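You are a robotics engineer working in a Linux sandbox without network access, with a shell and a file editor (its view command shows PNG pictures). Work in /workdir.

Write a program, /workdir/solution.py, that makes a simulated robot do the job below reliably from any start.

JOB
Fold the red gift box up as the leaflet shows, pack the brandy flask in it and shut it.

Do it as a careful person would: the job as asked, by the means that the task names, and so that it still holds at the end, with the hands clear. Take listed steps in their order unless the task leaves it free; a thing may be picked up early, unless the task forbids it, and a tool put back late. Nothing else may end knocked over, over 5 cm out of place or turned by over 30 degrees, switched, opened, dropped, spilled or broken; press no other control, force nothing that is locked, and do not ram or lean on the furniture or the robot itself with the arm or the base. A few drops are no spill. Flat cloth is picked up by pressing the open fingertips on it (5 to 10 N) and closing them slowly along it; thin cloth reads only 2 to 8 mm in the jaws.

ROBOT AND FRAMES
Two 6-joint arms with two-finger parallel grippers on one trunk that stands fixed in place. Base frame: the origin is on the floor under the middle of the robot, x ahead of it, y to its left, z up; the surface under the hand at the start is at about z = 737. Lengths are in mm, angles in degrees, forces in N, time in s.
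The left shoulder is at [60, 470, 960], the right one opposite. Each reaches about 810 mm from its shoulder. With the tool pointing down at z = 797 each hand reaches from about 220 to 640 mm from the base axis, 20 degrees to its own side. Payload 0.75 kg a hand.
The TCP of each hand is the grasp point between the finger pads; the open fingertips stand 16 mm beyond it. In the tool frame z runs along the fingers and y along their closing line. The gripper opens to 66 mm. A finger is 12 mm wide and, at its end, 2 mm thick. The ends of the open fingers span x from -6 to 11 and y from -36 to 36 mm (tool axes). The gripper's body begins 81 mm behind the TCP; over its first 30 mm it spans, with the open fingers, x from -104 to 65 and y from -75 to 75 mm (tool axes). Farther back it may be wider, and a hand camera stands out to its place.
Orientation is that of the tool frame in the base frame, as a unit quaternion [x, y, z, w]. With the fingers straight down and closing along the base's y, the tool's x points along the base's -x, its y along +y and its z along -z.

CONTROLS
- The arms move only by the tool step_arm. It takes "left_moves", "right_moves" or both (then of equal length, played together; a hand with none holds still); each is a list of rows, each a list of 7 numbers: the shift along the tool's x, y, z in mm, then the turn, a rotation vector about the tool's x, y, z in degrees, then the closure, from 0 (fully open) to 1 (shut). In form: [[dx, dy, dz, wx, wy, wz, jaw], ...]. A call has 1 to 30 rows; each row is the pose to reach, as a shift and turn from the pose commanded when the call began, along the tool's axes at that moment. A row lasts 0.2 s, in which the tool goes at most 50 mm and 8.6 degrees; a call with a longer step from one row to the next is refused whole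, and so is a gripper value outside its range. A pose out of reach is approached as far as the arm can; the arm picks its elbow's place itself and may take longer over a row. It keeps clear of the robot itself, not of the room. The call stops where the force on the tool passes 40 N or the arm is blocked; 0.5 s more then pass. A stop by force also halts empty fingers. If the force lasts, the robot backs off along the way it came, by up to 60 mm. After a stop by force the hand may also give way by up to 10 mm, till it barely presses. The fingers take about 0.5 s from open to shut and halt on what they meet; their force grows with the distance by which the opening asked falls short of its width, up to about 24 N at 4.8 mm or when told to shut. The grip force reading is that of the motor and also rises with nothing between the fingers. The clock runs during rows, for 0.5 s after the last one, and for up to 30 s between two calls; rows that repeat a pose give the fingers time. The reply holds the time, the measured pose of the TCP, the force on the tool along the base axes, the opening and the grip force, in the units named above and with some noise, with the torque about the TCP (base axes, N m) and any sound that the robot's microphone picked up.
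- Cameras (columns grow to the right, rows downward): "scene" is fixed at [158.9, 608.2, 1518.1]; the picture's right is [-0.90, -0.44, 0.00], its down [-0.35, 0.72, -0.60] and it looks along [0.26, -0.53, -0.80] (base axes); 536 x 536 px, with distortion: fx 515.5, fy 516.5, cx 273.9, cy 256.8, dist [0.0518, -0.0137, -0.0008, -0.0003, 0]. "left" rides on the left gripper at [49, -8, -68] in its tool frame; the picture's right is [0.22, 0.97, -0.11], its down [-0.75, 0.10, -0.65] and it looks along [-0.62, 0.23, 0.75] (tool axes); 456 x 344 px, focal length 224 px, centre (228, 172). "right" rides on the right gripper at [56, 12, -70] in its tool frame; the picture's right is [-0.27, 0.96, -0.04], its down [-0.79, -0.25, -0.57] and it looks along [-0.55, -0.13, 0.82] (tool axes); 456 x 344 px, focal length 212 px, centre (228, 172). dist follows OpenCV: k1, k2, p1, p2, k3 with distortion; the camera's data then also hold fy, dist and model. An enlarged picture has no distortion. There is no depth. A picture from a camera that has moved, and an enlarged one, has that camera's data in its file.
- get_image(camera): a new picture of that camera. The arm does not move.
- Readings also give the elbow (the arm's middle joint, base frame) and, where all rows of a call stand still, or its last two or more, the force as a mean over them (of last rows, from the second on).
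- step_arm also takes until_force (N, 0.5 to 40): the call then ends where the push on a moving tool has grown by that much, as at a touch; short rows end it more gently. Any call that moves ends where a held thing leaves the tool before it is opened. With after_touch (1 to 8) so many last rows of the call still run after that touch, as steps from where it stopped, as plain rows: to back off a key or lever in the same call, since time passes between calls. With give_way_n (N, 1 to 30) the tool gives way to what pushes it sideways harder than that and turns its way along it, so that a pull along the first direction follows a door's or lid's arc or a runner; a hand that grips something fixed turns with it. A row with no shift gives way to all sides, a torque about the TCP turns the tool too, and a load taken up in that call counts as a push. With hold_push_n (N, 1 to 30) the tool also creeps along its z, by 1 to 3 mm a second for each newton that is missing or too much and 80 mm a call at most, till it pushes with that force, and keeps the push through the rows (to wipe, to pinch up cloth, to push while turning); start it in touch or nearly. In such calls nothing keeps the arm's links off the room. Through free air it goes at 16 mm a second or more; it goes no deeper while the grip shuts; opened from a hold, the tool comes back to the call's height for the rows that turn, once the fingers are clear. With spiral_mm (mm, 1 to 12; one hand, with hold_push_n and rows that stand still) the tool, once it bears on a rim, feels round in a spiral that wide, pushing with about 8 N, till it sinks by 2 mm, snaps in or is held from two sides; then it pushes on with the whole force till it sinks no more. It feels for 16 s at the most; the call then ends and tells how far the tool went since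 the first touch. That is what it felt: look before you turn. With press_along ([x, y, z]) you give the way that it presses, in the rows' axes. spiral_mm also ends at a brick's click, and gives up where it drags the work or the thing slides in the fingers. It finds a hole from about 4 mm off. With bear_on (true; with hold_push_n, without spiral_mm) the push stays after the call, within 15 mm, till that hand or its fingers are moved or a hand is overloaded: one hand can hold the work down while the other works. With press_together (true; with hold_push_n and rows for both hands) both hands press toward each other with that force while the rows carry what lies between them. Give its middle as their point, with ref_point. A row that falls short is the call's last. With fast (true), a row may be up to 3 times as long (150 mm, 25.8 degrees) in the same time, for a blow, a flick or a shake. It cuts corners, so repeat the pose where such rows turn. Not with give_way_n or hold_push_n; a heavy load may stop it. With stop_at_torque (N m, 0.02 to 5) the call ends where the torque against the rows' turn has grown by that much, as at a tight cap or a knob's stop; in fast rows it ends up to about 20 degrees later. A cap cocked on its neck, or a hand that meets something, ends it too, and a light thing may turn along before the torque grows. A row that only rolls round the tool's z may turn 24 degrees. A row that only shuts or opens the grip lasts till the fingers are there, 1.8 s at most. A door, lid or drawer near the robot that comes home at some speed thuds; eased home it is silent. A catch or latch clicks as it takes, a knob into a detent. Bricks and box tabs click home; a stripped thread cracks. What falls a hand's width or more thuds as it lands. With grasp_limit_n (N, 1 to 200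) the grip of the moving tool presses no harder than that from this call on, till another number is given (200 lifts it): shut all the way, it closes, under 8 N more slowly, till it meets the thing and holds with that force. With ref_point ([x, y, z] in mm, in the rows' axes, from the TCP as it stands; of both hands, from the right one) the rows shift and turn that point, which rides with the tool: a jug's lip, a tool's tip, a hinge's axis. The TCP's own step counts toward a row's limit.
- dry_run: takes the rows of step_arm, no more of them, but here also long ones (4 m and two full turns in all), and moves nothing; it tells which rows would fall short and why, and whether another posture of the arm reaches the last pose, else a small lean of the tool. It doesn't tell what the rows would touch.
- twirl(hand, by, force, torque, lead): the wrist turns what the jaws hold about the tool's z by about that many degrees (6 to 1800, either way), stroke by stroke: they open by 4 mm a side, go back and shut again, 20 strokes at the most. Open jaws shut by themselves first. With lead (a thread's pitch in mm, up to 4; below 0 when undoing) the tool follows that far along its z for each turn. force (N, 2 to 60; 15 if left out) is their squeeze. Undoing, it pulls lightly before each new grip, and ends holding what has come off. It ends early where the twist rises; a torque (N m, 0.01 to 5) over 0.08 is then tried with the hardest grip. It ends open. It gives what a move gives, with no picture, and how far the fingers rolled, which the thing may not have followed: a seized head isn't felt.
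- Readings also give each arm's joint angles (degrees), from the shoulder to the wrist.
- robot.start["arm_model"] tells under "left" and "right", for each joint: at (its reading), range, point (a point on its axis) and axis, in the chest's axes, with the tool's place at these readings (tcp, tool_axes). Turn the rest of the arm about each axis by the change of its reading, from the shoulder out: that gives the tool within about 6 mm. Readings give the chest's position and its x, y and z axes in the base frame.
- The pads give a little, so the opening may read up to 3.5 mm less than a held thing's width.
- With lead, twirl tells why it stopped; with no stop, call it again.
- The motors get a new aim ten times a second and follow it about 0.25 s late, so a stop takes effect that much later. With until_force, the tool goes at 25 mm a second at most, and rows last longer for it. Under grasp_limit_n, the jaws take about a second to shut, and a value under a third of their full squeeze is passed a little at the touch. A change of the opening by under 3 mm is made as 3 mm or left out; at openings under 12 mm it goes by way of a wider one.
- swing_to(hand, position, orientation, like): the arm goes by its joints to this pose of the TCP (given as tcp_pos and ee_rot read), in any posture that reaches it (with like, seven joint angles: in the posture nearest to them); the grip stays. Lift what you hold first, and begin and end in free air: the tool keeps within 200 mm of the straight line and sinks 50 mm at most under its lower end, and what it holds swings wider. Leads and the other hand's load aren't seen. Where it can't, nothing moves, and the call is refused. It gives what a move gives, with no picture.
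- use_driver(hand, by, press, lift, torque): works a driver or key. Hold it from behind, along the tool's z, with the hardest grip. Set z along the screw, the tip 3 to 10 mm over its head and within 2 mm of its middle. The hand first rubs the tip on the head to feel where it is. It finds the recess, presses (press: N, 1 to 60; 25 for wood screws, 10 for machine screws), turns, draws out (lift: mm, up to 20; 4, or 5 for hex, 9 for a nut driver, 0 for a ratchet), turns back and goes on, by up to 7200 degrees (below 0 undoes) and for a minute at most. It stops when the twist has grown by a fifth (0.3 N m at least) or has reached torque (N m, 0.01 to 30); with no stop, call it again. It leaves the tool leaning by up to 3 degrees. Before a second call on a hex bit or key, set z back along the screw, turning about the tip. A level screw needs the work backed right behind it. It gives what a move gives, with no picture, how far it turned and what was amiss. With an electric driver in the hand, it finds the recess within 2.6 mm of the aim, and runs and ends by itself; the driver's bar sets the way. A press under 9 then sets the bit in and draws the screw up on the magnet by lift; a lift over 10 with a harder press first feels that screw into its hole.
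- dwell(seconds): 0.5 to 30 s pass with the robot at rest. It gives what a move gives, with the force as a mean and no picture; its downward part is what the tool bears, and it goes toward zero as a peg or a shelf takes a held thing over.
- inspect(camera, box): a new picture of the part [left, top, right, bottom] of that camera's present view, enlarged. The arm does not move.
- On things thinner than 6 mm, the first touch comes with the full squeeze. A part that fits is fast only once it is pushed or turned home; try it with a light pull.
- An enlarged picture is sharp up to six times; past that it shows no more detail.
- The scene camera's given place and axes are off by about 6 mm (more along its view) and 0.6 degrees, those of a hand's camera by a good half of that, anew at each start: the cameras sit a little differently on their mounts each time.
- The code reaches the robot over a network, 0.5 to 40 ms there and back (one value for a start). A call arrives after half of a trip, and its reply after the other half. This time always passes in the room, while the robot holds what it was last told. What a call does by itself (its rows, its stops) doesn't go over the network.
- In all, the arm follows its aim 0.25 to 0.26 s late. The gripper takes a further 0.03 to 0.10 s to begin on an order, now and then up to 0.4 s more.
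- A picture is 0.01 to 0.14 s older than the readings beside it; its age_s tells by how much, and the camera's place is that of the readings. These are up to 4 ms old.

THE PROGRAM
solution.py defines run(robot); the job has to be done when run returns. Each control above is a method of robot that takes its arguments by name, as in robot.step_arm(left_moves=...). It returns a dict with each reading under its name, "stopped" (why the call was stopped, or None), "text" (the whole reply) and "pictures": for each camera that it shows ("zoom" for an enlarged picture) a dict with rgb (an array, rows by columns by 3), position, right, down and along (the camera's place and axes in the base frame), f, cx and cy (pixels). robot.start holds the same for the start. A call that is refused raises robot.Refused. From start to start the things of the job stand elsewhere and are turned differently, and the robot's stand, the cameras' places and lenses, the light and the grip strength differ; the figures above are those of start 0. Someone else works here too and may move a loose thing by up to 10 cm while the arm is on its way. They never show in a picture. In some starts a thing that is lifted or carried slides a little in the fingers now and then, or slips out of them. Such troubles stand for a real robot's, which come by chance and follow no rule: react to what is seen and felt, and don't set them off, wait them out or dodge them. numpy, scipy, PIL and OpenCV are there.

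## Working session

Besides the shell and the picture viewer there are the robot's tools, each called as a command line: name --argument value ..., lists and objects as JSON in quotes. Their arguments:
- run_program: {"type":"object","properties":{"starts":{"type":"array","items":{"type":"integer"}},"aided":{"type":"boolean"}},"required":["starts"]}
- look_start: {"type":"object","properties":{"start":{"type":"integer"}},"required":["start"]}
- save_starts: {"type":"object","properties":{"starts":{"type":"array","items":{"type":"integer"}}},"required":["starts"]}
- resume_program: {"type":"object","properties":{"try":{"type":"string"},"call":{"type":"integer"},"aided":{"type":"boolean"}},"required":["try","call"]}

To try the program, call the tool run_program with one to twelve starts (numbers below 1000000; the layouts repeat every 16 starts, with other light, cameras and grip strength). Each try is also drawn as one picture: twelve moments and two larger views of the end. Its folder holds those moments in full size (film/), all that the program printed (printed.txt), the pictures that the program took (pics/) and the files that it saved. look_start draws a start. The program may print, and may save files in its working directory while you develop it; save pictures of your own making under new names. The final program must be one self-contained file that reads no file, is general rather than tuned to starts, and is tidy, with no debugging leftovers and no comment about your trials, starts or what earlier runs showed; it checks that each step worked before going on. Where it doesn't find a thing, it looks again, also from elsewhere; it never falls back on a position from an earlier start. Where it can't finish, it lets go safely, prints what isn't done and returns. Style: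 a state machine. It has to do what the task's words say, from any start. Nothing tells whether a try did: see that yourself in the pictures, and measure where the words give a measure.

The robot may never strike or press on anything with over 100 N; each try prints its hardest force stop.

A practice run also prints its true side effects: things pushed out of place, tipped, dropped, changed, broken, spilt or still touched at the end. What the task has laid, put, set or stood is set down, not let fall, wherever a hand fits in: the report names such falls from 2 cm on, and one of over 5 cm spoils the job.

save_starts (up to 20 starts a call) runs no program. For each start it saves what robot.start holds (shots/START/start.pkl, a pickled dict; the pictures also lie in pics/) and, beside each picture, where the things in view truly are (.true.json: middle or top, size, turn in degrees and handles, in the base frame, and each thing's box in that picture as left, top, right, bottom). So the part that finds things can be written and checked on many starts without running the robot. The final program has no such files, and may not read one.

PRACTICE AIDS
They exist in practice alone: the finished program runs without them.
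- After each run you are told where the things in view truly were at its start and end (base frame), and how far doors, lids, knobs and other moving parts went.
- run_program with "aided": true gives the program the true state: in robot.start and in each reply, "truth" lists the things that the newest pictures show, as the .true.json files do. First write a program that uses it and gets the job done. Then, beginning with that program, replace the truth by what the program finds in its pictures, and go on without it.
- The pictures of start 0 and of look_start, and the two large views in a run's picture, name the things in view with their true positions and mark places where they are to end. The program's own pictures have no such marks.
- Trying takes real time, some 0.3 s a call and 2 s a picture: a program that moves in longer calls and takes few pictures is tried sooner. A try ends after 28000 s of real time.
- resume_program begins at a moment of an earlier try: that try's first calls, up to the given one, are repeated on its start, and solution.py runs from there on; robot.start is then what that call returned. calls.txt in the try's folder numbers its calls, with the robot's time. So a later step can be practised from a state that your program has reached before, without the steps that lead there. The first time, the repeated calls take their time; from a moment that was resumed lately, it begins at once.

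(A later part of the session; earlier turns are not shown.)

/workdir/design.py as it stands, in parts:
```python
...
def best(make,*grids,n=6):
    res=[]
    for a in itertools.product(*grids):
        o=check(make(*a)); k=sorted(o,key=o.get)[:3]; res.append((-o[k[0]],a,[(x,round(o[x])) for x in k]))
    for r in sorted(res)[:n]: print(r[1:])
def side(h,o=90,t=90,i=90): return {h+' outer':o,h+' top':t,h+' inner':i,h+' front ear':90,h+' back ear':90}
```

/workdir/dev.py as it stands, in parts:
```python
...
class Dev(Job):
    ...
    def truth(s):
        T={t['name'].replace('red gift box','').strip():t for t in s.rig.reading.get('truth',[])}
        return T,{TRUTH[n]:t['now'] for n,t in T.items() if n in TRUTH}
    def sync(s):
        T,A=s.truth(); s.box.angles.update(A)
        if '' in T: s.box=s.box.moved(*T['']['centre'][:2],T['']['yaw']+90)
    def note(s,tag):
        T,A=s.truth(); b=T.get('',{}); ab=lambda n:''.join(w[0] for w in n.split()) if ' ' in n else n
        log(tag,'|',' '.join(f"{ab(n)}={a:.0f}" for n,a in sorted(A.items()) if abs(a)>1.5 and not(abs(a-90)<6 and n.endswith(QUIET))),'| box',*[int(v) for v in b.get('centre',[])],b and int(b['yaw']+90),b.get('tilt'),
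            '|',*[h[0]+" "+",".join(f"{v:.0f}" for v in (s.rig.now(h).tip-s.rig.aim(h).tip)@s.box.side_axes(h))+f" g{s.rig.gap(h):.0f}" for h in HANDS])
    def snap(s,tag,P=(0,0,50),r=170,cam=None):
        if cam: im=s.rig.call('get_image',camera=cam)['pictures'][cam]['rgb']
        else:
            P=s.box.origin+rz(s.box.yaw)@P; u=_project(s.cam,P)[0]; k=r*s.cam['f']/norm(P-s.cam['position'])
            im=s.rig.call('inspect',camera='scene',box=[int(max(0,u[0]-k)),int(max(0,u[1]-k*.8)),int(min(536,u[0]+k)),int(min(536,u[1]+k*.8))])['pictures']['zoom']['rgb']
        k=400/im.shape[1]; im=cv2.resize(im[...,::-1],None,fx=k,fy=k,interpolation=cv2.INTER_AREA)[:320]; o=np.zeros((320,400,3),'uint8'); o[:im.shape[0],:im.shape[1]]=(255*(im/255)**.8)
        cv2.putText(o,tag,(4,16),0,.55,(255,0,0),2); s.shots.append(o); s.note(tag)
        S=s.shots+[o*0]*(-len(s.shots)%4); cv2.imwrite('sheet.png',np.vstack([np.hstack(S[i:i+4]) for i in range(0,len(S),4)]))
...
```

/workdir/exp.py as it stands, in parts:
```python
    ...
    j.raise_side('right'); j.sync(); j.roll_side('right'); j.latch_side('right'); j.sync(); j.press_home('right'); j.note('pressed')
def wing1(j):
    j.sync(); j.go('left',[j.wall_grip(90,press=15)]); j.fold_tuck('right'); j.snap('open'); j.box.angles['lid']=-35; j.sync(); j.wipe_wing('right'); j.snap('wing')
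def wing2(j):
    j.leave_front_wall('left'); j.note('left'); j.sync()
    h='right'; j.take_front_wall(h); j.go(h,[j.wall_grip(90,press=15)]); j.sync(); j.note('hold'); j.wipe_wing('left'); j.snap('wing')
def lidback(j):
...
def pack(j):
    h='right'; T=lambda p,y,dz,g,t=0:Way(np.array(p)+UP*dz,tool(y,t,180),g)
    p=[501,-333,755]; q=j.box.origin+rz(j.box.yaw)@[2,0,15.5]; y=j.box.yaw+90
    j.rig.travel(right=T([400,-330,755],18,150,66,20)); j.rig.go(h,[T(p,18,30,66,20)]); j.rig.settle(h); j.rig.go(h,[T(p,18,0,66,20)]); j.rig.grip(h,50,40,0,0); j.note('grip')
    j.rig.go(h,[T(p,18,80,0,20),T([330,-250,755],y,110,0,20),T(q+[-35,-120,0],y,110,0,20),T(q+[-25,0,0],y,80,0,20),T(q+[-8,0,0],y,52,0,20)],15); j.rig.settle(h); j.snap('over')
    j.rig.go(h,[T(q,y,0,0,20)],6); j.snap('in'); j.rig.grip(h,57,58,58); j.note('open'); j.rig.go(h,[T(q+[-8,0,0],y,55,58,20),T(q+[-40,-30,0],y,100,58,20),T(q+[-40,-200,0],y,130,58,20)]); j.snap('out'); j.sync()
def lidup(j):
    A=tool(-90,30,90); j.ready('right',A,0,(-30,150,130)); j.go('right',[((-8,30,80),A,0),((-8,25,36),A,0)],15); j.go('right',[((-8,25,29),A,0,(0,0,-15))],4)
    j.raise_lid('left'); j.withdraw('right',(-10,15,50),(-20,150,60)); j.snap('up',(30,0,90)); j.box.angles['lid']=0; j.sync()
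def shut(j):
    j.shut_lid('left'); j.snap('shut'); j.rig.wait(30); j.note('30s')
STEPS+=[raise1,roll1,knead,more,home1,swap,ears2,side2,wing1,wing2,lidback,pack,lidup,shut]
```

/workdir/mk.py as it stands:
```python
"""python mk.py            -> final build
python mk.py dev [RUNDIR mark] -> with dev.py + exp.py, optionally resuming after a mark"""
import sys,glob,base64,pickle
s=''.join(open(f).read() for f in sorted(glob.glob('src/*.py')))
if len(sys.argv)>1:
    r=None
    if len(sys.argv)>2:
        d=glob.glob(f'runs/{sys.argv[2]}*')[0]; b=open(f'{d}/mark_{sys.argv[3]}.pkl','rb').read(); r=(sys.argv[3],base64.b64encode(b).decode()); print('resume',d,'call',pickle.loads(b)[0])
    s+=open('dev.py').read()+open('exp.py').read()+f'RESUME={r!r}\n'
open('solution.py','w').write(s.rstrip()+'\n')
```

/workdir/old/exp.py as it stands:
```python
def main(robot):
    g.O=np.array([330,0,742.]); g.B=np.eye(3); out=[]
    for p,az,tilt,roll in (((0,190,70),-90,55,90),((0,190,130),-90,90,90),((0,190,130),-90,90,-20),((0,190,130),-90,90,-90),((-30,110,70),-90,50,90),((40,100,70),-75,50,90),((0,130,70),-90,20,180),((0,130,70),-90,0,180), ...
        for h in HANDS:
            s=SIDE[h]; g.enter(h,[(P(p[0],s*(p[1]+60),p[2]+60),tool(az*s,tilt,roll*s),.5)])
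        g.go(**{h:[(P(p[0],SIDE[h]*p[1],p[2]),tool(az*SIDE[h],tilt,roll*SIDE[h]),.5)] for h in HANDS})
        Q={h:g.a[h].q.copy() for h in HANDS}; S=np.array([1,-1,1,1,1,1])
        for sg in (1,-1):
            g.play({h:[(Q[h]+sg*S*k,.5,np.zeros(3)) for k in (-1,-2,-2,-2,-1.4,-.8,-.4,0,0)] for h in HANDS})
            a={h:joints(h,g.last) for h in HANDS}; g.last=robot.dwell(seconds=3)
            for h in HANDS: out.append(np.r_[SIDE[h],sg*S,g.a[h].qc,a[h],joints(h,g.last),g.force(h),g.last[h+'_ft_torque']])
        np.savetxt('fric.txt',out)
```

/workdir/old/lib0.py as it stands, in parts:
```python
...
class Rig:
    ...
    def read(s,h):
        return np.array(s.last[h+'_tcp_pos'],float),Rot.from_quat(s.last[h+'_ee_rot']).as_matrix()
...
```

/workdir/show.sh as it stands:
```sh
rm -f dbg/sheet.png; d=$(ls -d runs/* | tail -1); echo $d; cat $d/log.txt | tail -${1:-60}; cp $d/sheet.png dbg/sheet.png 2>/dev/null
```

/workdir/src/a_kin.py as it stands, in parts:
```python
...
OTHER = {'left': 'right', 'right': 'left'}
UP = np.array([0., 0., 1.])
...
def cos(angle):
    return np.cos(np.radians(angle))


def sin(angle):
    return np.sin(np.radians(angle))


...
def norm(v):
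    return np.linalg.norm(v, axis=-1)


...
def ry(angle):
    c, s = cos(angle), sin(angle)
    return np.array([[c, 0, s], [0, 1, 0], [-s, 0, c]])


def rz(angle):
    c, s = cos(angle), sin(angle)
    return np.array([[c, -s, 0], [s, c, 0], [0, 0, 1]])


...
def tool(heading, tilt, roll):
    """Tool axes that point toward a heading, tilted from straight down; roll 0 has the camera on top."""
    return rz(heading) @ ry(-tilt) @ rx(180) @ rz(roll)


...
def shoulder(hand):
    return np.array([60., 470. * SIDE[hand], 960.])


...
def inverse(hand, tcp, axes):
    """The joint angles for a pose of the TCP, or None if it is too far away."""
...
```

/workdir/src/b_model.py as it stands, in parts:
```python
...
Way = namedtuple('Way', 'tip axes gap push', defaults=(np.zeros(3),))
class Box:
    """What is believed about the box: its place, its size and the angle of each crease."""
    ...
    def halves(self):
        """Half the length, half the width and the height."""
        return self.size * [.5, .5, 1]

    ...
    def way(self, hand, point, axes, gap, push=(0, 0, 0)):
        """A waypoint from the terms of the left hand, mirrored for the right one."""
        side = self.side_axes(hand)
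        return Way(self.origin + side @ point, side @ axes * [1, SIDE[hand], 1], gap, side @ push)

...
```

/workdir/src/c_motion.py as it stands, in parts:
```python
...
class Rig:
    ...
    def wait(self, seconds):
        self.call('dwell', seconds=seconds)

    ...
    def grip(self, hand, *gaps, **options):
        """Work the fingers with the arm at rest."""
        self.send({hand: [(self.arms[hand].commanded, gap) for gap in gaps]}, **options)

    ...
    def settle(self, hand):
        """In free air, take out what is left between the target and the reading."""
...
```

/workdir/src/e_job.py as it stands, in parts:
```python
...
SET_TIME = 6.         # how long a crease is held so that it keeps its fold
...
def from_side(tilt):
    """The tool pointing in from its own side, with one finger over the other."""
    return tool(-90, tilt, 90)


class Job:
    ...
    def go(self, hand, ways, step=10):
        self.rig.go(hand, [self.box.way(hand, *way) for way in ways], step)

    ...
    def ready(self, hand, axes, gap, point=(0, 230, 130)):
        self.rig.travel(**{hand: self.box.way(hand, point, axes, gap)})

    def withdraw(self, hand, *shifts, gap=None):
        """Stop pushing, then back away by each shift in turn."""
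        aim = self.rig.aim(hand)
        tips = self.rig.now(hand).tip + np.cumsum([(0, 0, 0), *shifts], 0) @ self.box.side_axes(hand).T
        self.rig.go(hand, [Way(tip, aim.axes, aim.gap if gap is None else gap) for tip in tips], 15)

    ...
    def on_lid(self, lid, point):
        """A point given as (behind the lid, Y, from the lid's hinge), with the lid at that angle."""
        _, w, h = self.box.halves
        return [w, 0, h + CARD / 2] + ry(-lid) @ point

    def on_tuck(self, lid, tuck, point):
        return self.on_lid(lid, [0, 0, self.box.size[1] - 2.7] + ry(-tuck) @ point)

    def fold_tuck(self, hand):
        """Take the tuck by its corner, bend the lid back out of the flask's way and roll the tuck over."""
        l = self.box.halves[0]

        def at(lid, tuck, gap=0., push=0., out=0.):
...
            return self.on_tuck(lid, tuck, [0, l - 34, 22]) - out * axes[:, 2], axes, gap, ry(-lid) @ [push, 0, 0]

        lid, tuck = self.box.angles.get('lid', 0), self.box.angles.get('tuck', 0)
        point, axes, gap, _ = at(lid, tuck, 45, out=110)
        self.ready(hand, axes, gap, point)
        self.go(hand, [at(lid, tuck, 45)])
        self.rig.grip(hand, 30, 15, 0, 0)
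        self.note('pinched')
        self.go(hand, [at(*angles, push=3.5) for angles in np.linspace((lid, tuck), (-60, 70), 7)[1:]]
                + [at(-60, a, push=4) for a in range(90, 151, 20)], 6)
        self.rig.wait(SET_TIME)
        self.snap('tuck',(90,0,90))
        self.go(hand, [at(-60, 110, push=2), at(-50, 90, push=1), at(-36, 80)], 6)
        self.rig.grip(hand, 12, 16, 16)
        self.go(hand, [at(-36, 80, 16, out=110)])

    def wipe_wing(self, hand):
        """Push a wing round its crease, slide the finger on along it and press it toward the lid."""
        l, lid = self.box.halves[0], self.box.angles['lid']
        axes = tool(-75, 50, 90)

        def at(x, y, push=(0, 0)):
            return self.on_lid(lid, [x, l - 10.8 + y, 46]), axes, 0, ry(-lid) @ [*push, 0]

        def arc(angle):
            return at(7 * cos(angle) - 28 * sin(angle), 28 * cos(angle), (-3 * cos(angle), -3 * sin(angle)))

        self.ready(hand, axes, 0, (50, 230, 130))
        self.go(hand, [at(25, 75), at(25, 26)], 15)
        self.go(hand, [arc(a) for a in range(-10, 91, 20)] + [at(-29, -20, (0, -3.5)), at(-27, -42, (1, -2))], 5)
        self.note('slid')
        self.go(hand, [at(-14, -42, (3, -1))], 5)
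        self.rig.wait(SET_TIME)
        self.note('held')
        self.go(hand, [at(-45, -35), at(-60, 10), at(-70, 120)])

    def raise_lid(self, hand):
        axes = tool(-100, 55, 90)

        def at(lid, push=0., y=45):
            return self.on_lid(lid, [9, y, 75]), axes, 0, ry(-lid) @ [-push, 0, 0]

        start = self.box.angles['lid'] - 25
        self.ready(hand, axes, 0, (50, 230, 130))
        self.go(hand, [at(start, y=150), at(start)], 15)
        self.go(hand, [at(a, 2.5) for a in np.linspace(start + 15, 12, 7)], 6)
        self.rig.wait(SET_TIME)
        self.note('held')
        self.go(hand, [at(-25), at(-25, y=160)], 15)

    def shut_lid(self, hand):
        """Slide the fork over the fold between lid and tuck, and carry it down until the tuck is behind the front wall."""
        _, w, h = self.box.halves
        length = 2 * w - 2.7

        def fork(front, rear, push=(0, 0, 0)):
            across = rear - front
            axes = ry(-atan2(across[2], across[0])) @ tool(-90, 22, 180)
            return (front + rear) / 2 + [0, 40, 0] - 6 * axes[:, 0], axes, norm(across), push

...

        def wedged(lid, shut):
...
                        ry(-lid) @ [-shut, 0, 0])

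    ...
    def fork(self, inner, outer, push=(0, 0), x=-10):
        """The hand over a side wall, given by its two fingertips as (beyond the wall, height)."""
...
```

```bash
cd /workdir && sh show.sh 60
```

```text
runs/047_start1
pinched | back=90 front=90 lid=-2 ri=84 tuck=2 | box 348 2 744 1 0 | l -1,2,1 g2 r -0,1,0 g2
tuck | back=86 front=90 lid=-58 ri=84 rw=-17 tuck=151 | box 348 2 744 1 0 | l -1,2,1 g2 r 1,1,-2 g2
open | back=89 front=90 lid=-33 ri=84 rw=-6 | box 348 2 744 1 0 | l -1,2,1 g2 r -1,-1,0 g16
slid | back=90 front=90 lid=-32 ri=84 rw=55 tuck=82 | box 349 4 744 2 0 | l -1,3,0 g2 r -3,-3,2 g0
held | back=90 front=90 lid=-37 ri=84 rw=27 tuck=82 | box 348 4 744 2 0 | l -1,3,0 g2 r 7,5,-1 g0
wing | back=90 front=90 lid=-33 ri=84 rw=41 | box 348 3 744 1 0 | l -1,3,0 g2 r -0,-1,0 g0
MARK wing1 200
left | front=90 lid=-33 ri=84 rw=41 tuck=82 | box 350 0 744 1 0 | l 3,-3,8 g20 r -1,-1,0 g0
hold | back=90 front=90 lid=-32 ri=84 rw=41 | box 352 0 744 1 0 | l 3,-3,8 g20 r 0,-1,1 g2
slid | back=90 front=90 lw=54 lid=-32 ri=84 tuck=82 | box 354 -1 744 0 0 | l -3,-2,1 g0 r 1,-1,1 g2
held | back=90 front=90 lw=28 lid=-36 ri=84 tuck=82 | box 354 -1 744 0 0 | l 8,6,-1 g0 r 1,-1,1 g2
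wing | back=90 front=90 lw=41 lid=-33 ri=84 rw=41 tuck=82 | box 354 -1 744 0 0 | l 0,0,1 g0 r 1,-1,1 g2
MARK wing2 216
open | back=90 front=90 lw=41 lid=-33 ri=84 rw=41 tuck=82 | box 354 -1 744 1 0 | l 0,0,0 g0 r -1,-0,1 g20
MARK lidback 220
grip | back=90 front=90 lw=41 lid=-33 ri=84 rw=41 tuck=82 | box 354 -1 744 1 0 | l 0,0,0 g0 r 1,-0,1 g53
over | back=90 front=90 lw=41 lid=-33 ri=84 rw=41 tuck=82 | box 354 -1 744 1 0 | l 0,0,0 g0 r -1,1,-2 g53
in | back=90 front=90 lw=41 lid=-33 ri=84 rw=41 tuck=82 | box 354 -1 744 1 0 | l 0,0,0 g0 r 1,-1,6 g53
open | back=90 front=90 lw=41 lid=-33 ri=84 rw=42 tuck=82 | box 357 -1 744 2 0 | l 0,0,0 g0 r 3,-3,8 g57
out | back=90 front=90 lw=41 lid=-32 ri=84 rw=42 tuck=78 | box 357 -1 744 2 0 | l 0,0,0 g0 r 1,-0,5 g57
MARK pack 238
held | back=92 front=90 lw=41 lid=-10 rw=42 tuck=85 | box 341 4 744 13 0 | l 3,3,-3 g0 r -9,-5,0 g0
up | back=91 front=90 lw=41 lid=-20 rw=42 tuck=85 | box 341 4 744 14 0 | l 0,1,-1 g0 r 1,-2,-0 g0
MARK lidup 248
a | back=91 front=90 lw=41 lid=-21 rw=42 tuck=94 | box 340 3 744 14 0 | l -5,-2,1 g34 r 1,-1,-0 g0
b | back=90 front=90 lw=41 lid=-45 rw=42 tuck=119 | box 295 -9 744 14 0 | l -9,-2,-0 g26 r 1,-1,-0 g0
clamped | back=90 front=90 lw=41 lid=-44 rw=42 tuck=103 | box 285 -15 746 16 2 | l -9,-1,-2 g0 r 1,-1,-0 g0
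w20 | back=91 front=90 lw=41 lid=-19 rw=42 tuck=89 | box 266 -29 744 30 0 | l -15,-4,-3 g15 r 1,-1,-0 g0
w40 | back=92 front=90 lw=41 lid=-10 rw=42 tuck=89 | box 266 -29 744 30 0 | l -0,-8,18 g14 r 1,-1,-0 g0
w55 | back=92 front=90 lw=41 lid=24 rw=42 tuck=89 | box 266 -29 744 30 0 | l -7,-2,-2 g15 r 1,-1,-0 g0
w64 | back=92 front=90 lw=40 lid=33 ri=83 rw=41 tuck=90 | box 266 -29 744 30 0 | l -2,-2,2 g14 r 1,-1,-0 g0
  TEXT 263 ["left hand out of reach, approached as far as the arm can: row 2 (row 2: the arm would meet the robot's body; short by 6.0 mm and 3.0 degrees)"]
['File "solution.py", line 904, in shut', 'File "solution.py", line 709, in shut_lid', 'File "solution.py", line 493, in go'] <run_path>.Trouble: a move ended early: out of reach
```

```bash
cd /workdir
python - <<'E'
s=open('src/e_job.py').read()
s=s.replace("axes = tool(-75, 50, 90)","axes = ry(-lid) @ tool(-77, 68, 90)").replace("l - 10.8 + y, 46]","l - 10.8 + y, 44]")
s=s.replace("at(7 * cos(angle) - 28 * sin(angle), 28 * cos(angle), (-3 * cos(angle), -3 * sin(angle)))","at(7 * cos(angle) - 26 * sin(angle), 26 * cos(angle), (-2.5 * cos(angle), -4 * sin(angle)))")
s=s.replace("[at(-29, -20, (0, -3.5)), at(-27, -42, (1, -2))]","[at(-27, -20, (.5, -4)), at(-26, -42, (1.5, -2.5))]")
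s=s.replace("""        axes = tool(-100, 55, 90)

        def at(lid, push=0., y=45):
            return self.on_lid(lid, [9, y, 75]), axes, 0, ry(-lid) @ [-push, 0, 0]

        start = self.box.angles['lid'] - 25
        self.ready(hand, axes, 0, (50, 230, 130))
        self.go(hand, [at(start, y=150), at(start)], 15)
        self.go(hand, [at(a, 2.5) for a in np.linspace(start + 15, 12, 7)], 6)
        self.rig.wait(SET_TIME)
        self.note('held')
        self.go(hand, [at(-25), at(-25, y=160)], 15)
""","""        lid, tuck = self.box.angles['lid'], self.box.angles['tuck']
        self.take_tuck(hand, 36)
        self.go(hand, [self.tuck_grip(a, tuck + 15, push=-.5) for a in np.linspace(lid + 10, 22, 6)], 6)
        self.rig.wait(SET_TIME)
        self.note('held')
        self.leave_tuck(hand, 5, tuck)
""")
a=s.index("    def fold_tuck("); b=s.index("    def wipe_wing(")
s=s[:a]+'''    def tuck_grip(self, lid, tuck, gap=0., push=0., out=0.):
        axes = ry(-lid - tuck) @ tool(-90, 65, 0)
        point = self.on_tuck(lid, tuck, [0, self.box.halves[0] - 34, 22])
        return point - out * axes[:, 2], axes, gap, ry(-lid) @ [push, 0, 0]

    def take_tuck(self, hand, gap):
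        angles = self.box.angles.get('lid', 0), self.box.angles.get('tuck', 0)
        point, axes, _, _ = self.tuck_grip(*angles, out=100)
        self.ready(hand, axes, gap, point)
        self.go(hand, [self.tuck_grip(*angles, gap)])
        self.rig.grip(hand, 30, 15, 0, 0)
        self.note('pinched')

    def leave_tuck(self, hand, lid, tuck):
        self.go(hand, [self.tuck_grip(lid, tuck)], 6)
        self.rig.grip(hand, 12, 16, 16)
        self.go(hand, [self.tuck_grip(lid, tuck, 16, out=100)])

    def fold_tuck(self, hand):
        """Take the tuck by its corner, bend the lid back out of the flask's way and roll the tuck over."""
        self.take_tuck(hand, 45)
        self.go(hand, [self.tuck_grip(-a, 1.2 * a, push=3.5) for a in range(10, 61, 10)]
                + [self.tuck_grip(-60, a, push=4) for a in range(90, 151, 20)], 6)
        self.rig.wait(SET_TIME)
        self.note('tuck')
        self.go(hand, [self.tuck_grip(-60, 110, push=2), self.tuck_grip(-50, 90, push=1)], 6)
        self.leave_tuck(hand, -35, 82)

'''+s[b:]
open('src/e_job.py','w').write(s)
E
cat > t9.py <<'E'
exec(open('design.py').read())
def mk(hd,t,Y,hl,ht):
    def path(l,w,h):
        for a in (-42,-20,0,24):
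            yield {'left':([w,Y,h]+ry(-a)@[9,0,80],ry(-.5*min(a,0))@tool(hd,t,90),0),'right':([-w+24,l-3,h-24],ry(hl)@tool(-90,ht,90),10)},{**side('left'),**side('right'),'front':90,'back':90,'lid':max(a,-33),'tuck':82,'left wing':90,'right wing':90},['lid','right outer','right inner','right top','ear']
    return path
best(mk,(-90,-100),(60,75),(30,60),(-20,-30,-38),(0,8))
E
python t9.py
```

```text
((-100, 75, 60, -20, 8), [('l:left wing', -1), ('l:tuck', 0), ('r:front', 0)])
((-100, 75, 60, -20, 0), [('r:tuck', -3), ('l:left wing', -1), ('l:tuck', 0)])
((-100, 60, 60, -20, 0), [('l:reach', -3), ('r:tuck', -3), ('l:left wing', -3)])
((-100, 60, 60, -20, 8), [('l:reach', -3), ('l:left wing', -3), ('l:tuck', -2)])
((-90, 75, 60, -20, 0), [('l:left wing', -4), ('r:tuck', -3), ('l:tuck', -2)])
((-90, 75, 60, -20, 8), [('l:left wing', -4), ('l:tuck', -2), ('r:front', 0)])
```

```bash
cd /workdir && python - <<'E'
s=open('src/e_job.py').read()
a=s.index("    def raise_lid("); b=s.index("    def shut_lid(")
s=s[:a]+'''    def raise_lid(self, hand):
        """Stand the lid up again while the other hand steadies the packed box."""
        lid, tuck = self.box.angles['lid'], self.box.angles['tuck']
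        helper, axes = OTHER[hand], from_side(30)
        self.ready(helper, axes, 0, (-30, 150, 130))
        self.go(helper, [((-15, 30, 80), axes, 0), ((-10, 20, 36), axes, 0)], 15)
        self.go(helper, [((-10, 20, 29), axes, 0, (0, 0, -14))], 4)
        self.take_tuck(hand, 24)
        self.go(hand, [self.tuck_grip(a, tuck + 15, push=-.5) for a in np.linspace(lid + 10, 0, 4)], 6)
        self.go(hand, [(*self.tuck_grip(0, tuck + 12)[:3], (-1, 0, -7))])
        self.note('upright')
        self.withdraw(helper, (-15, 25, 45), (-30, 150, 50))
        self.go(hand, [(*self.tuck_grip(a, tuck)[:3], (0, 0, -push)) for a, push in ((10, 8), (20, 6.5), (32, 4.5))], 5)
        self.rig.wait(SET_TIME)
        self.note('held')
        self.go(hand, [(*self.tuck_grip(12, tuck)[:3], (0, 0, -3))], 5)
        self.leave_tuck(hand, 10, tuck)

'''+s[b:]
s=s.replace("""        def wedged(lid, shut):
            return fork(self.on_tuck(lid, 146, [1.5, 0, 20]), self.on_lid(lid, [1.5, 0, length - 23]),
                        ry(-lid) @ [-shut, 0, 0])""","""        def wedged(lid, shut):
            return fork(self.on_tuck(lid, 146, [1.5, 0, 20]), self.on_lid(lid, [1.5, 0, length - 23]),
                        (0, 0, -shut / sin(max(lid, 25))))""")
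open('src/e_job.py','w').write(s)
s=open('exp.py').read()
a=s.index("    A=tool(-90,30,90)"); b=s.index("def shut(")
s=s[:a]+"    j.box.angles.setdefault('tuck',82); j.raise_lid('left'); j.snap('up',(30,0,90)); j.box.angles['lid']=10; j.sync()\n"+s[b:]
s=s.replace("j.rig.settle(h); j.snap('over')","j.note('over')").replace("T=lambda p,y,dz,g,t=0:Way(np.array(p)+UP*dz,tool(y,t,180),g)","T=lambda p,y,dz,g,t=0:Way(np.array(p)+UP*dz,tool(y,t,180),g,UP*2*(g==0 and dz>0))").replace("j.snap('in')","j.note('in')")
open('exp.py','w').write(s)
E
python mk.py dev 045 side2 && python fake.py
```

```text
resume runs/045_start1 call 181
pinched ; tuck ; open ; slid ; held ; wing ; #wing1 ; left ; hold ; slid ; held ; wing ; #wing2 ; open ; #lidback ; grip ; over ; in ; open ; out ; #pack ; pinched ; upright ; held ; up ; #lidup ; a ; b ; clamped ; !! {'lreach': -2} ; w20 ; w40 ; w55 ; w64 ; !! {'lbeam': 7} ; w72 ; in ; rel ; 90 ; 14N ; shut ; 30s ; #shut ; 
```

resume_program --try "045_start1" --call 181 --aided true

```text
start 1: the program ran to its end; ended at 636 s after 48 calls; force stops 1, the hardest at 40 N; side effects: wg flask is still touched; gift box flap is still touched; picture: runs/048_start1/film.png
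truly, at the start (base frame, mm): red gift box middle [386.0, -28.0, 744.0], turned -104.0 degrees; brandy flask middle [417.0, -240.0, 755.0], turned -163.0 degrees; red gift box inside top [390.0, -29.0, 745.0], turned -104.0 degrees; red gift box left front ear middle [345.0, 97.0, 744.0], turned to -0.0 degrees (shut 90.0, open 0.0); red gift box left outer wall middle [414.0, 85.0, 744.0], turned to -0.0 degrees (shut 90.0, open 0.0); red gift box left wall top middle [420.0, 110.0, 744.0], turned to 0.0 degrees (shut 90.0, open 0.0); red gift box left inner wall middle [426.0, 134.0, 744.0], turned to 0.0 degrees (shut 90.0, open 0.0); red gift box front wall middle [317.0, -11.0, 744.0], turned to 0.0 degrees (shut 90.0, open 0.0); red gift box left back ear middle [481.0, 63.0, 744.0], turned to 0.0 degrees (shut 90.0, open 0.0); red gift box back wall middle [456.0, -46.0, 744.0], turned to -0.0 degrees (shut 90.0, open 0.0); red gift box left lid wing middle [548.0, 33.0, 744.0], turned to 0.0 degrees (shut 90.0, open 0.0); red gift box right inner wall middle [346.0, -191.0, 744.0], turned to 0.0 degrees (shut 90.0, open 0.0); red gift box right front ear middle [291.0, -120.0, 744.0], turned to -0.0 degrees (shut 90.0, open 0.0); red gift box right back ear middle [427.0, -154.0, 744.0], turned to 0.0 degrees (shut 90.0, open 0.0); red gift box right wall top middle [352.0, -167.0, 744.0], turned to 0.0 degrees (shut 90.0, open 0.0); red gift box right outer wall middle [358.0, -142.0, 744.0], turned to -0.0 degrees (shut 90.0, open 0.0)
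truly, at the end (base frame, mm): red gift box middle [385.0, -26.0, 744.0], turned -82.0 degrees; brandy flask middle [358.0, -30.0, 800.0], turned -85.0 degrees; red gift box inside top [388.0, -26.0, 745.0], turned -82.0 degrees; red gift box front wall middle [337.0, -33.0, 766.0], turned to 91.4 degrees (shut 90.0, open 0.0); red gift box lid middle [439.0, -19.0, 836.0], turned to -6.3 degrees (shut 90.0, open 0.0); red gift box back wall middle [434.0, -20.0, 766.0], turned to 89.7 degrees (shut 90.0, open 0.0); red gift box tuck flap middle [427.0, -21.0, 876.0], turned to 116.9 degrees (shut 90.0, open 0.0); red gift box right wall top middle [397.0, -117.0, 788.0], turned to 94.9 degrees (shut 90.0, open 0.0); red gift box left wall top middle [373.0, 64.0, 788.0], turned to 93.4 degrees (shut 90.0, open 0.0); red gift box right inner wall middle [397.0, -113.0, 766.0], turned to 84.2 degrees (shut 90.0, open 0.0); red gift box left inner wall middle [373.0, 60.0, 767.0], turned to 85.7 degrees (shut 90.0, open 0.0); red gift box right outer wall middle [398.0, -120.0, 766.0], turned to 89.4 degrees (shut 90.0, open 0.0); red gift box left outer wall middle [372.0, 67.0, 766.0], turned to 89.4 degrees (shut 90.0, open 0.0); red gift box right lid wing middle [451.0, -117.0, 837.0], turned to 4.1 degrees (shut 90.0, open 0.0); red gift box left lid wing middle [422.0, 78.0, 837.0], turned to 13.7 degrees (shut 90.0, open 0.0); leaflet middle [746.0, 121.0, 875.0], turned -85.0 degrees
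truly, parts that move: red gift box left front ear turns from 90 (shut) to 0 (open) degrees: -0 at the start, -0 to -0 on the way, -0 at the end; red gift box left outer wall turns from 90 (shut) to 0 (open) degrees: -0 at the start, -0 to 89.4 on the way, 89.4 at the end; red gift box left wall top turns from 90 (shut) to 0 (open) degrees: 0 at the start, 0 to 93.4 on the way, 93.4 at the end; red gift box left inner wall turns from 90 (shut) to 0 (open) degrees: 0 at the start, 0 to 85.7 on the way, 85.7 at the end; red gift box front wall turns from 90 (shut) to 0 (open) degrees: 0 at the start, 0 to 91.5 on the way, 91.4 at the end; red gift box left back ear turns from 90 (shut) to 0 (open) degrees: 0 at the start, 0 to 89.4 on the way, 89.4 at the end; red gift box back wall turns from 90 (shut) to 0 (open) degrees: -0 at the start, -0 to 91.7 on the way, 89.7 at the end; red gift box left lid wing turns from 90 (shut) to 0 (open) degrees: 0 at the start, 0 to 31.5 on the way, 13.7 at the end
```

```bash
cd /workdir && sed -i 's/^QUIET=.*/QUIET=("ear","inner","outer","top","front","back")/; s/abs(a-90)<6/abs(a-90)<8/' dev.py; sh show.sh 60 | sed -E 's/ (back|front|ri)=[0-9]+//g'
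```

```text
runs/048_start1
pinched | lid=-2 tuck=2 | box 348 1 744 1 0 | l -1,2,1 g2 r 0,-0,1 g2
tuck | lid=-58 rw=-18 tuck=150 | box 348 2 744 1 0 | l -1,2,1 g2 r 1,-0,-1 g2
open | lid=-33 rw=-7 | box 348 1 744 1 0 | l -1,2,1 g2 r -1,-0,-1 g16
slid | lid=10 rw=10 tuck=84 | box 346 2 746 0 2 | l -3,3,0 g2 r 3,0,2 g0
held | rw=7 tuck=84 | box 346 2 745 0 1 | l -3,3,0 g2 r 10,7,-1 g0
wing | rw=6 tuck=84 | box 343 0 744 -1 0 | l -5,2,0 g2 r 0,-0,0 g0
MARK wing1 200
left | lid=-3 rw=6 tuck=83 | box 351 2 744 -3 0 | l 2,-2,9 g20 r -0,-0,0 g0
hold | lid=-3 rw=6 tuck=83 | box 353 1 744 -3 1 | l 2,-2,9 g20 r 0,1,1 g2
slid | lw=32 lid=12 rw=6 tuck=83 | box 348 1 745 -1 2 | l 23,18,3 g0 r -3,2,0 g2
held | lw=29 lid=12 rw=6 tuck=83 | box 348 1 745 -1 2 | l 16,11,2 g0 r -3,2,0 g2
wing | lw=14 lid=2 rw=4 tuck=83 | box 339 6 744 1 0 | l -1,-1,0 g0 r -11,-0,-0 g2
MARK wing2 216
open | lw=14 rw=4 tuck=83 | box 349 -44 744 4 0 | l -2,-1,0 g0 r -0,-1,0 g20
MARK lidback 220
grip | lw=14 rw=4 tuck=83 | box 349 -44 744 4 0 | l -2,-0,0 g0 r 1,0,-1 g53
over | lw=14 lid=-3 rw=4 tuck=89 | box 366 -38 749 9 6 | l -2,-0,0 g0 r -1,-2,2 g53
  TEXT 229 ['stops so far: 1, the hardest at 40 N', 'stopped in row 9 (right hand): the force on the tool passed its limit at 40 N (the readings are from after the stop); the commanded pose is now the measured one']
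['File "solution.py", line 909, in pack', 'File "solution.py", line 440, in go', 'File "solution.py", line 437, in move'] <run_path>.Trouble: a move ended early: stopped in row 9 (right hand): the force on the tool passed its limit at 40 N (the readings are from after the stop); the commanded pose is now the measured one
```

```bash
cd /workdir
python - <<'E'
s=open('src/e_job.py').read()
a=s.index("    def wipe_wing("); b=s.index("    def raise_lid(")
s=s[:a]+'''    def wipe_wing(self, hand):
        """Push a wing round by its edge, slide the finger on along it and press it toward the lid."""
        l, lid = self.box.halves[0], self.box.angles['lid']

        def at(x, y, slant, push=(0, 0)):
            point = self.on_lid(lid, [x, l - 10.8 + y, 46 - slant / 5])
            return point, ry(-lid) @ tool(slant - 90, 72, 90), 0, ry(-lid) @ [*push, 0]

        def arc(angle):
            return at(7 * cos(angle) - 26 * sin(angle), 27 * cos(angle), np.interp(angle, [45, 90], [40, 18]),
                      (-2.5 * cos(angle), -4 * sin(angle)))

        point, axes, gap, _ = at(0, 110, 40)
        self.ready(hand, axes, gap, point + 40 * UP)
        self.go(hand, [at(22, 70, 40), at(25, 28, 40)], 15)
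        self.go(hand, [arc(a) for a in range(-10, 51, 20)], 5)
        self.note('50')
        self.go(hand, [arc(70), arc(90), at(-26, -20, 13, (.5, -4)), at(-25, -42, 13, (1.5, -2.5))], 5)
        self.note('slid')
        self.go(hand, [at(-14, -42, 13, (3, -1))], 5)
        self.rig.wait(SET_TIME)
        self.note('held')
        self.go(hand, [at(-45, -35, 13), at(-60, 10, 13), at(-70, 120, 13)])

'''+s[b:]
open('src/e_job.py','w').write(s)
s=open('exp.py').read()
s=s.replace("j.fold_tuck('right'); j.snap('open'); j.box.angles['lid']=-35; j.sync(); j.wipe_wing('right')","j.fold_tuck('right'); j.snap('open'); j.box.angles['lid']=-35\ndef wing1(j):\n    j.sync(); j.wipe_wing('right')").replace("def wing1(j):\n    j.sync(); j.go(","def tuck(j):\n    j.sync(); j.go(").replace("side2,wing1","side2,tuck,wing1")
s=s.replace("def wing2(j):\n","def wing2(j):\n    assert j.truth()[1].get('right wing',99)>70\n")
open('exp.py','w').write(s)
E
python mk.py dev 045 side2 && python fake.py
```

```text
resume runs/045_start1 call 181
pinched ; tuck ; open ; #tuck ; 50 ; slid ; held ; wing ; #wing1 ; left ; hold ; 50 ; slid ; held ; wing ; #wing2 ; open ; #lidback ; grip ; over ; in ; open ; out ; #pack ; pinched ; upright ; held ; up ; #lidup ; a ; b ; clamped ; !! {'lreach': -2} ; w20 ; w40 ; w55 ; w64 ; !! {'lbeam': 7} ; w72 ; in ; rel ; 90 ; 14N ; shut ; 30s ; #shut ; 
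```

resume_program --try "045_start1" --call 181 --aided true

```text
start 1: the program ran to its end; ended at 561 s after 20 calls; force stops 0; side effects: gift box front is still touched; picture: runs/049_start1/film.png
truly, at the start (base frame, mm): red gift box middle [386.0, -28.0, 744.0], turned -104.0 degrees; brandy flask middle [417.0, -240.0, 755.0], turned -163.0 degrees; red gift box inside top [390.0, -29.0, 745.0], turned -104.0 degrees; red gift box left front ear middle [345.0, 97.0, 744.0], turned to -0.0 degrees (shut 90.0, open 0.0); red gift box left outer wall middle [414.0, 85.0, 744.0], turned to -0.0 degrees (shut 90.0, open 0.0); red gift box left wall top middle [420.0, 110.0, 744.0], turned to 0.0 degrees (shut 90.0, open 0.0); red gift box left inner wall middle [426.0, 134.0, 744.0], turned to 0.0 degrees (shut 90.0, open 0.0); red gift box front wall middle [317.0, -11.0, 744.0], turned to 0.0 degrees (shut 90.0, open 0.0); red gift box left back ear middle [481.0, 63.0, 744.0], turned to 0.0 degrees (shut 90.0, open 0.0); red gift box back wall middle [456.0, -46.0, 744.0], turned to -0.0 degrees (shut 90.0, open 0.0); red gift box left lid wing middle [548.0, 33.0, 744.0], turned to 0.0 degrees (shut 90.0, open 0.0); red gift box right inner wall middle [346.0, -191.0, 744.0], turned to 0.0 degrees (shut 90.0, open 0.0); red gift box right front ear middle [291.0, -120.0, 744.0], turned to -0.0 degrees (shut 90.0, open 0.0); red gift box right back ear middle [427.0, -154.0, 744.0], turned to 0.0 degrees (shut 90.0, open 0.0); red gift box right wall top middle [352.0, -167.0, 744.0], turned to 0.0 degrees (shut 90.0, open 0.0); red gift box right outer wall middle [358.0, -142.0, 744.0], turned to -0.0 degrees (shut 90.0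, open 0.0)
truly, at the end (base frame, mm): red gift box middle [342.0, 0.0, 744.0], turned -91.0 degrees; brandy flask middle [501.0, -333.0, 755.0], turned -162.0 degrees; red gift box inside top [346.0, 0.0, 746.0], turned -91.0 degrees; red gift box front wall middle [293.0, 1.0, 766.0], turned to 90.4 degrees (shut 90.0, open 0.0); red gift box left inner wall middle [344.0, 88.0, 767.0], turned to 85.7 degrees (shut 90.0, open 0.0); red gift box left wall top middle [344.0, 91.0, 789.0], turned to 93.4 degrees (shut 90.0, open 0.0); red gift box left outer wall middle [344.0, 95.0, 767.0], turned to 89.4 degrees (shut 90.0, open 0.0); red gift box left back ear middle [372.0, 91.0, 765.0], turned to 89.4 degrees (shut 90.0, open 0.0); red gift box back wall middle [391.0, 0.0, 767.0], turned to 90.9 degrees (shut 90.0, open 0.0); red gift box right lid wing middle [383.0, -98.0, 838.0], turned to 20.2 degrees (shut 90.0, open 0.0); red gift box lid middle [391.0, 0.0, 837.0], turned to -1.6 degrees (shut 90.0, open 0.0); red gift box left lid wing middle [392.0, 98.0, 838.0], turned to 0.0 degrees (shut 90.0, open 0.0); red gift box right front ear middle [313.0, -90.0, 765.0], turned to 89.4 degrees (shut 90.0, open 0.0); red gift box right inner wall middle [341.0, -87.0, 767.0], turned to 84.0 degrees (shut 90.0, open 0.0); red gift box tuck flap middle [372.0, 0.0, 887.0], turned to 83.9 degrees (shut 90.0, open 0.0); red gift box right wall top middle [340.0, -91.0, 789.0], turned to 95.1 degrees (shut 90.0, open 0.0)
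truly, parts that move: red gift box left front ear turns from 90 (shut) to 0 (open) degrees: -0 at the start, -0 to -0 on the way, -0 at the end; red gift box left outer wall turns from 90 (shut) to 0 (open) degrees: -0 at the start, -0 to 89.4 on the way, 89.4 at the end; red gift box left wall top turns from 90 (shut) to 0 (open) degrees: 0 at the start, 0 to 93.4 on the way, 93.4 at the end; red gift box left inner wall turns from 90 (shut) to 0 (open) degrees: 0 at the start, 0 to 85.7 on the way, 85.7 at the end; red gift box front wall turns from 90 (shut) to 0 (open) degrees: 0 at the start, 0 to 91.7 on the way, 90.4 at the end; red gift box left back ear turns from 90 (shut) to 0 (open) degrees: 0 at the start, 0 to 89.4 on the way, 89.4 at the end; red gift box back wall turns from 90 (shut) to 0 (open) degrees: -0 at the start, -0 to 91.7 on the way, 90.9 at the end; red gift box left lid wing turns from 90 (shut) to 0 (open) degrees: 0 at the start, 0 to 0 on the way, 0 at the end
```

```bash
cd /workdir && sh show.sh 60
```

```text
runs/049_start1
pinched | lid=-3 tuck=2 | box 348 2 744 1 0 | l -1,2,1 g2 r 1,-0,0 g2
tuck | lid=-57 rw=-18 tuck=150 | box 348 2 744 1 0 | l -1,2,1 g2 r 1,0,-1 g2
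open | lid=-33 rw=-7 | box 348 2 744 1 0 | l -1,2,1 g2 r -1,0,-1 g16
MARK tuck 193
50 | lid=-14 rw=44 tuck=84 | box 348 3 747 1 4 | l -2,3,1 g2 r -7,-7,1 g0
slid | lid=8 rw=29 tuck=84 | box 347 3 746 1 2 | l -3,4,1 g2 r 4,2,2 g0
held | rw=22 tuck=84 | box 346 3 745 1 1 | l -3,4,1 g2 r 10,7,-1 g0
wing | lid=-2 rw=20 tuck=84 | box 342 0 744 -1 1 | l -5,3,0 g2 r -0,0,-0 g0
MARK wing1 201
['File "solution.py", line 906, in wing2'] AssertionError
```

```bash
cd /workdir
cat > t9.py <<'E'
exec(open('design.py').read())
def mk(t,r,tw,ht,hr):
    def path(l,w,h):
        for a in (0,30,60,85,tw):
            R=ry(33)@rz(a)
            yield {'left':([w,l-10.8,h]+R@[0,20,54],R@tool(-90,t,r),3),'right':([-w,l-54,h-28],tool(-90,ht,hr),3)},{**side('left'),**side('right'),'front':90,'back':90,'lid':-33,'tuck':82,'left wing':a,'right wing':90},['left wing','front']
    return path
best(mk,(55,65,75),(0,180),(100,112),(30,36),(180,),n=8)
B=Box([345,0,742],0,(188,98,45)); l,w,h=B.halves
for t in (55,65):
  for a in (0,30,60,85,112):
    R=ry(33)@rz(a); W=B.way('left',[w,l-10.8,h]+R@[0,20,54],R@tool(-90,t,180),0)
    print('  ',t,a,inverse('left',W.tip-W.axes[:,2]*16,W.axes),round(norm(W.tip-W.axes[:,2]*216-shoulder('left'))))
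E
python t9.py
```

```text
((75, 0, 100, 36, 180), [('r:right inner', 2), ('r:right top', 2), ('r:right outer', 2)])
((75, 180, 100, 36, 180), [('r:right inner', 2), ('r:right top', 2), ('r:right outer', 2)])
((65, 0, 100, 30, 180), [('l:q', 1), ('hands', 7), ('r:right top', 7)])
((65, 0, 100, 36, 180), [('l:q', 1), ('r:right inner', 2), ('r:right top', 2)])
((65, 180, 100, 30, 180), [('l:q', 1), ('hands', 7), ('r:right top', 7)])
((65, 180, 100, 36, 180), [('l:q', 1), ('r:right inner', 2), ('r:right top', 2)])
((55, 0, 100, 30, 180), [('l:reach', 0), ('l:tuck', 2), ('l:q', 4)])
((55, 0, 100, 36, 180), [('l:reach', 0), ('r:right inner', 2), ('r:right top', 2)])
   55 0 [-24.  43.  89. -70.  69.  89.] 471
   55 30 [-32.  28. 106. -68.  39.  67.] 411
   55 60 [-45.  23. 105. -13.  23. -12.] 413
   55 85 [-54.  29.  92.  22.  45. -64.] 463
   55 112 [-59.  45.  64.  26.  79. -82.] 543
   65 0 [-23.  44.  95. -82.  69. 100.] 450
   65 30 [-32.  27. 114. -94.  36.  92.] 380
   65 60 [-47.  21. 113.   4.   7. -30.] 382
   65 85 [-58.  27.  98.  39.  39. -82.] 440
   65 112 [-62.  44.  69.  37.  76. -89.] 531
```

```bash
cd /workdir && python - <<'E'
s=open('src/e_job.py').read()
a=s.index("    def wipe_wing("); b=s.index("    def raise_lid(")
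s=s[:a]+'''    def twist_wing(self, hand):
        """Pinch a wing and turn it round its crease, which puts no load on the lid's hinge."""
        l, lid = self.box.halves[0], self.box.angles['lid']

        def at(angle, gap=0., out=0.):
            axes = ry(-lid) @ rz(angle) @ tool(-90, 56, 180)
            return self.on_lid(lid, [0, l - 10.8, 52] + rz(angle) @ [0, 19, 0]) - out * axes[:, 2], axes, gap

        point, axes, gap = at(0, 40, 100)
        self.ready(hand, axes, gap, point)
        self.go(hand, [at(0, 40)])
        self.rig.grip(hand, 30, 15, 0, 0)
        self.go(hand, [at(a) for a in np.linspace(0, 104, 14)])
        self.rig.wait(SET_TIME)
        self.note('twisted')
        self.go(hand, [at(a) for a in (90, 75, 58)])
        self.rig.grip(hand, 12, 16, 16)
        self.go(hand, [at(58, 16, 60), at(30, 16, 60), at(0, 16, 60)])

    def squeeze_wing(self, hand):
        """Slide the fork over the lid's edge, laying the wing against the lid, and squeeze the crease."""
        l, lid = self.box.halves[0], self.box.angles['lid']

        def at(y, push=0., gap=30.):
            point = self.on_lid(lid, [-6, l - 10.8 + y, 50])
            return point, ry(-lid) @ tool(-90, 75, 180), gap, (0, -push, 0)

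        self.go(hand, [at(45)])
        self.rig.settle(hand)
        self.note('before')
        self.go(hand, [at(18), at(10, 4), at(-15, 4), at(-30, 2.5)], 4)
        self.note('slid')
        self.rig.grip(hand, 20, 12, 0, 0)
        self.go(hand, [at(-30, gap=0)])
        self.rig.wait(SET_TIME)
        self.note('squeezed')
        self.rig.grip(hand, 12, 20, 30, 40)
        self.go(hand, [at(20, gap=40), at(100, gap=40)])

'''+s[b:]
open('src/e_job.py','w').write(s)
s=open('exp.py').read()
for h in('right','left'): s=s.replace(f"j.wipe_wing('{h}')",f"j.twist_wing('{h}'); j.squeeze_wing('{h}')")
open('exp.py','w').write(s)
E
python mk.py dev 049 tuck && python fake.py
```

```text
resume runs/049_start1 call 193
!! {'rreach': -12} ; twisted ; !! {'rreach': 2} ; before ; slid ; squeezed ; wing ; #wing1 ; left ; hold ; !! {'lreach': -8} ; twisted ; !! {'lreach': 6} ; before ; slid ; squeezed ; wing ; #wing2 ; open ; #lidback ; grip ; over ; in ; open ; out ; #pack ; pinched ; upright ; held ; up ; #lidup ; a ; b ; clamped ; !! {'lreach': 1} ; w20 ; w40 ; w55 ; w64 ; !! {'lbeam': 6} ; w72 ; in ; rel ; 90 ; 14N ; shut ; 30s ; #shut ; 
```

resume_program --try "049_start1" --call 193 --aided true

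```text
start 1: the program ran to its end; ended at 743 s after 74 calls; force stops 0; side effects: none; picture: runs/050_start1/film.png
truly, at the start (base frame, mm): red gift box middle [386.0, -28.0, 744.0], turned -104.0 degrees; brandy flask middle [417.0, -240.0, 755.0], turned -163.0 degrees; red gift box inside top [390.0, -29.0, 745.0], turned -104.0 degrees; red gift box left front ear middle [345.0, 97.0, 744.0], turned to -0.0 degrees (shut 90.0, open 0.0); red gift box left outer wall middle [414.0, 85.0, 744.0], turned to -0.0 degrees (shut 90.0, open 0.0); red gift box left wall top middle [420.0, 110.0, 744.0], turned to 0.0 degrees (shut 90.0, open 0.0); red gift box left inner wall middle [426.0, 134.0, 744.0], turned to 0.0 degrees (shut 90.0, open 0.0); red gift box front wall middle [317.0, -11.0, 744.0], turned to 0.0 degrees (shut 90.0, open 0.0); red gift box left back ear middle [481.0, 63.0, 744.0], turned to 0.0 degrees (shut 90.0, open 0.0); red gift box back wall middle [456.0, -46.0, 744.0], turned to -0.0 degrees (shut 90.0, open 0.0); red gift box left lid wing middle [548.0, 33.0, 744.0], turned to 0.0 degrees (shut 90.0, open 0.0); red gift box right inner wall middle [346.0, -191.0, 744.0], turned to 0.0 degrees (shut 90.0, open 0.0); red gift box right front ear middle [291.0, -120.0, 744.0], turned to -0.0 degrees (shut 90.0, open 0.0); red gift box right back ear middle [427.0, -154.0, 744.0], turned to 0.0 degrees (shut 90.0, open 0.0); red gift box right wall top middle [352.0, -167.0, 744.0], turned to 0.0 degrees (shut 90.0, open 0.0); red gift box right outer wall middle [358.0, -142.0, 744.0], turned to -0.0 degrees (shut 90.0, open 0.0)
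truly, at the end (base frame, mm): red gift box middle [352.0, 2.0, 744.0], turned -92.0 degrees; brandy flask middle [351.0, -5.0, 758.0], turned -90.0 degrees; red gift box inside top [356.0, 2.0, 745.0], turned -92.0 degrees; red gift box left lid wing middle [418.0, 82.0, 838.0], turned to 90.9 degrees (shut 90.0, open 0.0); red gift box right wall top middle [349.0, -89.0, 788.0], turned to 94.3 degrees (shut 90.0, open 0.0); red gift box right front ear middle [321.0, -88.0, 765.0], turned to 89.4 degrees (shut 90.0, open 0.0); red gift box right lid wing middle [413.0, -86.0, 837.0], turned to 77.7 degrees (shut 90.0, open 0.0); red gift box right outer wall middle [349.0, -92.0, 766.0], turned to 89.4 degrees (shut 90.0, open 0.0); red gift box right inner wall middle [349.0, -85.0, 766.0], turned to 84.7 degrees (shut 90.0, open 0.0); red gift box tuck flap middle [438.0, -1.0, 879.0], turned to 88.3 degrees (shut 90.0, open 0.0); red gift box lid middle [428.0, -1.0, 828.0], turned to -32.6 degrees (shut 90.0, open 0.0); red gift box left wall top middle [355.0, 93.0, 788.0], turned to 93.4 degrees (shut 90.0, open 0.0); red gift box left back ear middle [384.0, 92.0, 765.0], turned to 89.4 degrees (shut 90.0, open 0.0); red gift box left outer wall middle [355.0, 96.0, 766.0], turned to 89.4 degrees (shut 90.0, open 0.0); red gift box left inner wall middle [355.0, 89.0, 767.0], turned to 85.7 degrees (shut 90.0, open 0.0); red gift box front wall middle [303.0, 4.0, 766.0], turned to 89.4 degrees (shut 90.0, open 0.0)
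truly, parts that move: red gift box left front ear turns from 90 (shut) to 0 (open) degrees: -0 at the start, -0 to -0 on the way, -0 at the end; red gift box left outer wall turns from 90 (shut) to 0 (open) degrees: -0 at the start, -0 to 89.4 on the way, 89.4 at the end; red gift box left wall top turns from 90 (shut) to 0 (open) degrees: 0 at the start, 0 to 93.4 on the way, 93.4 at the end; red gift box left inner wall turns from 90 (shut) to 0 (open) degrees: 0 at the start, 0 to 85.7 on the way, 85.7 at the end; red gift box front wall turns from 90 (shut) to 0 (open) degrees: 0 at the start, 0 to 91.7 on the way, 89.4 at the end; red gift box left back ear turns from 90 (shut) to 0 (open) degrees: 0 at the start, 0 to 89.4 on the way, 89.4 at the end; red gift box back wall turns from 90 (shut) to 0 (open) degrees: -0 at the start, -0 to 90.4 on the way, 89.5 at the end; red gift box left lid wing turns from 90 (shut) to 0 (open) degrees: 0 at the start, -0.7 to 172 on the way, 90.9 at the end
```

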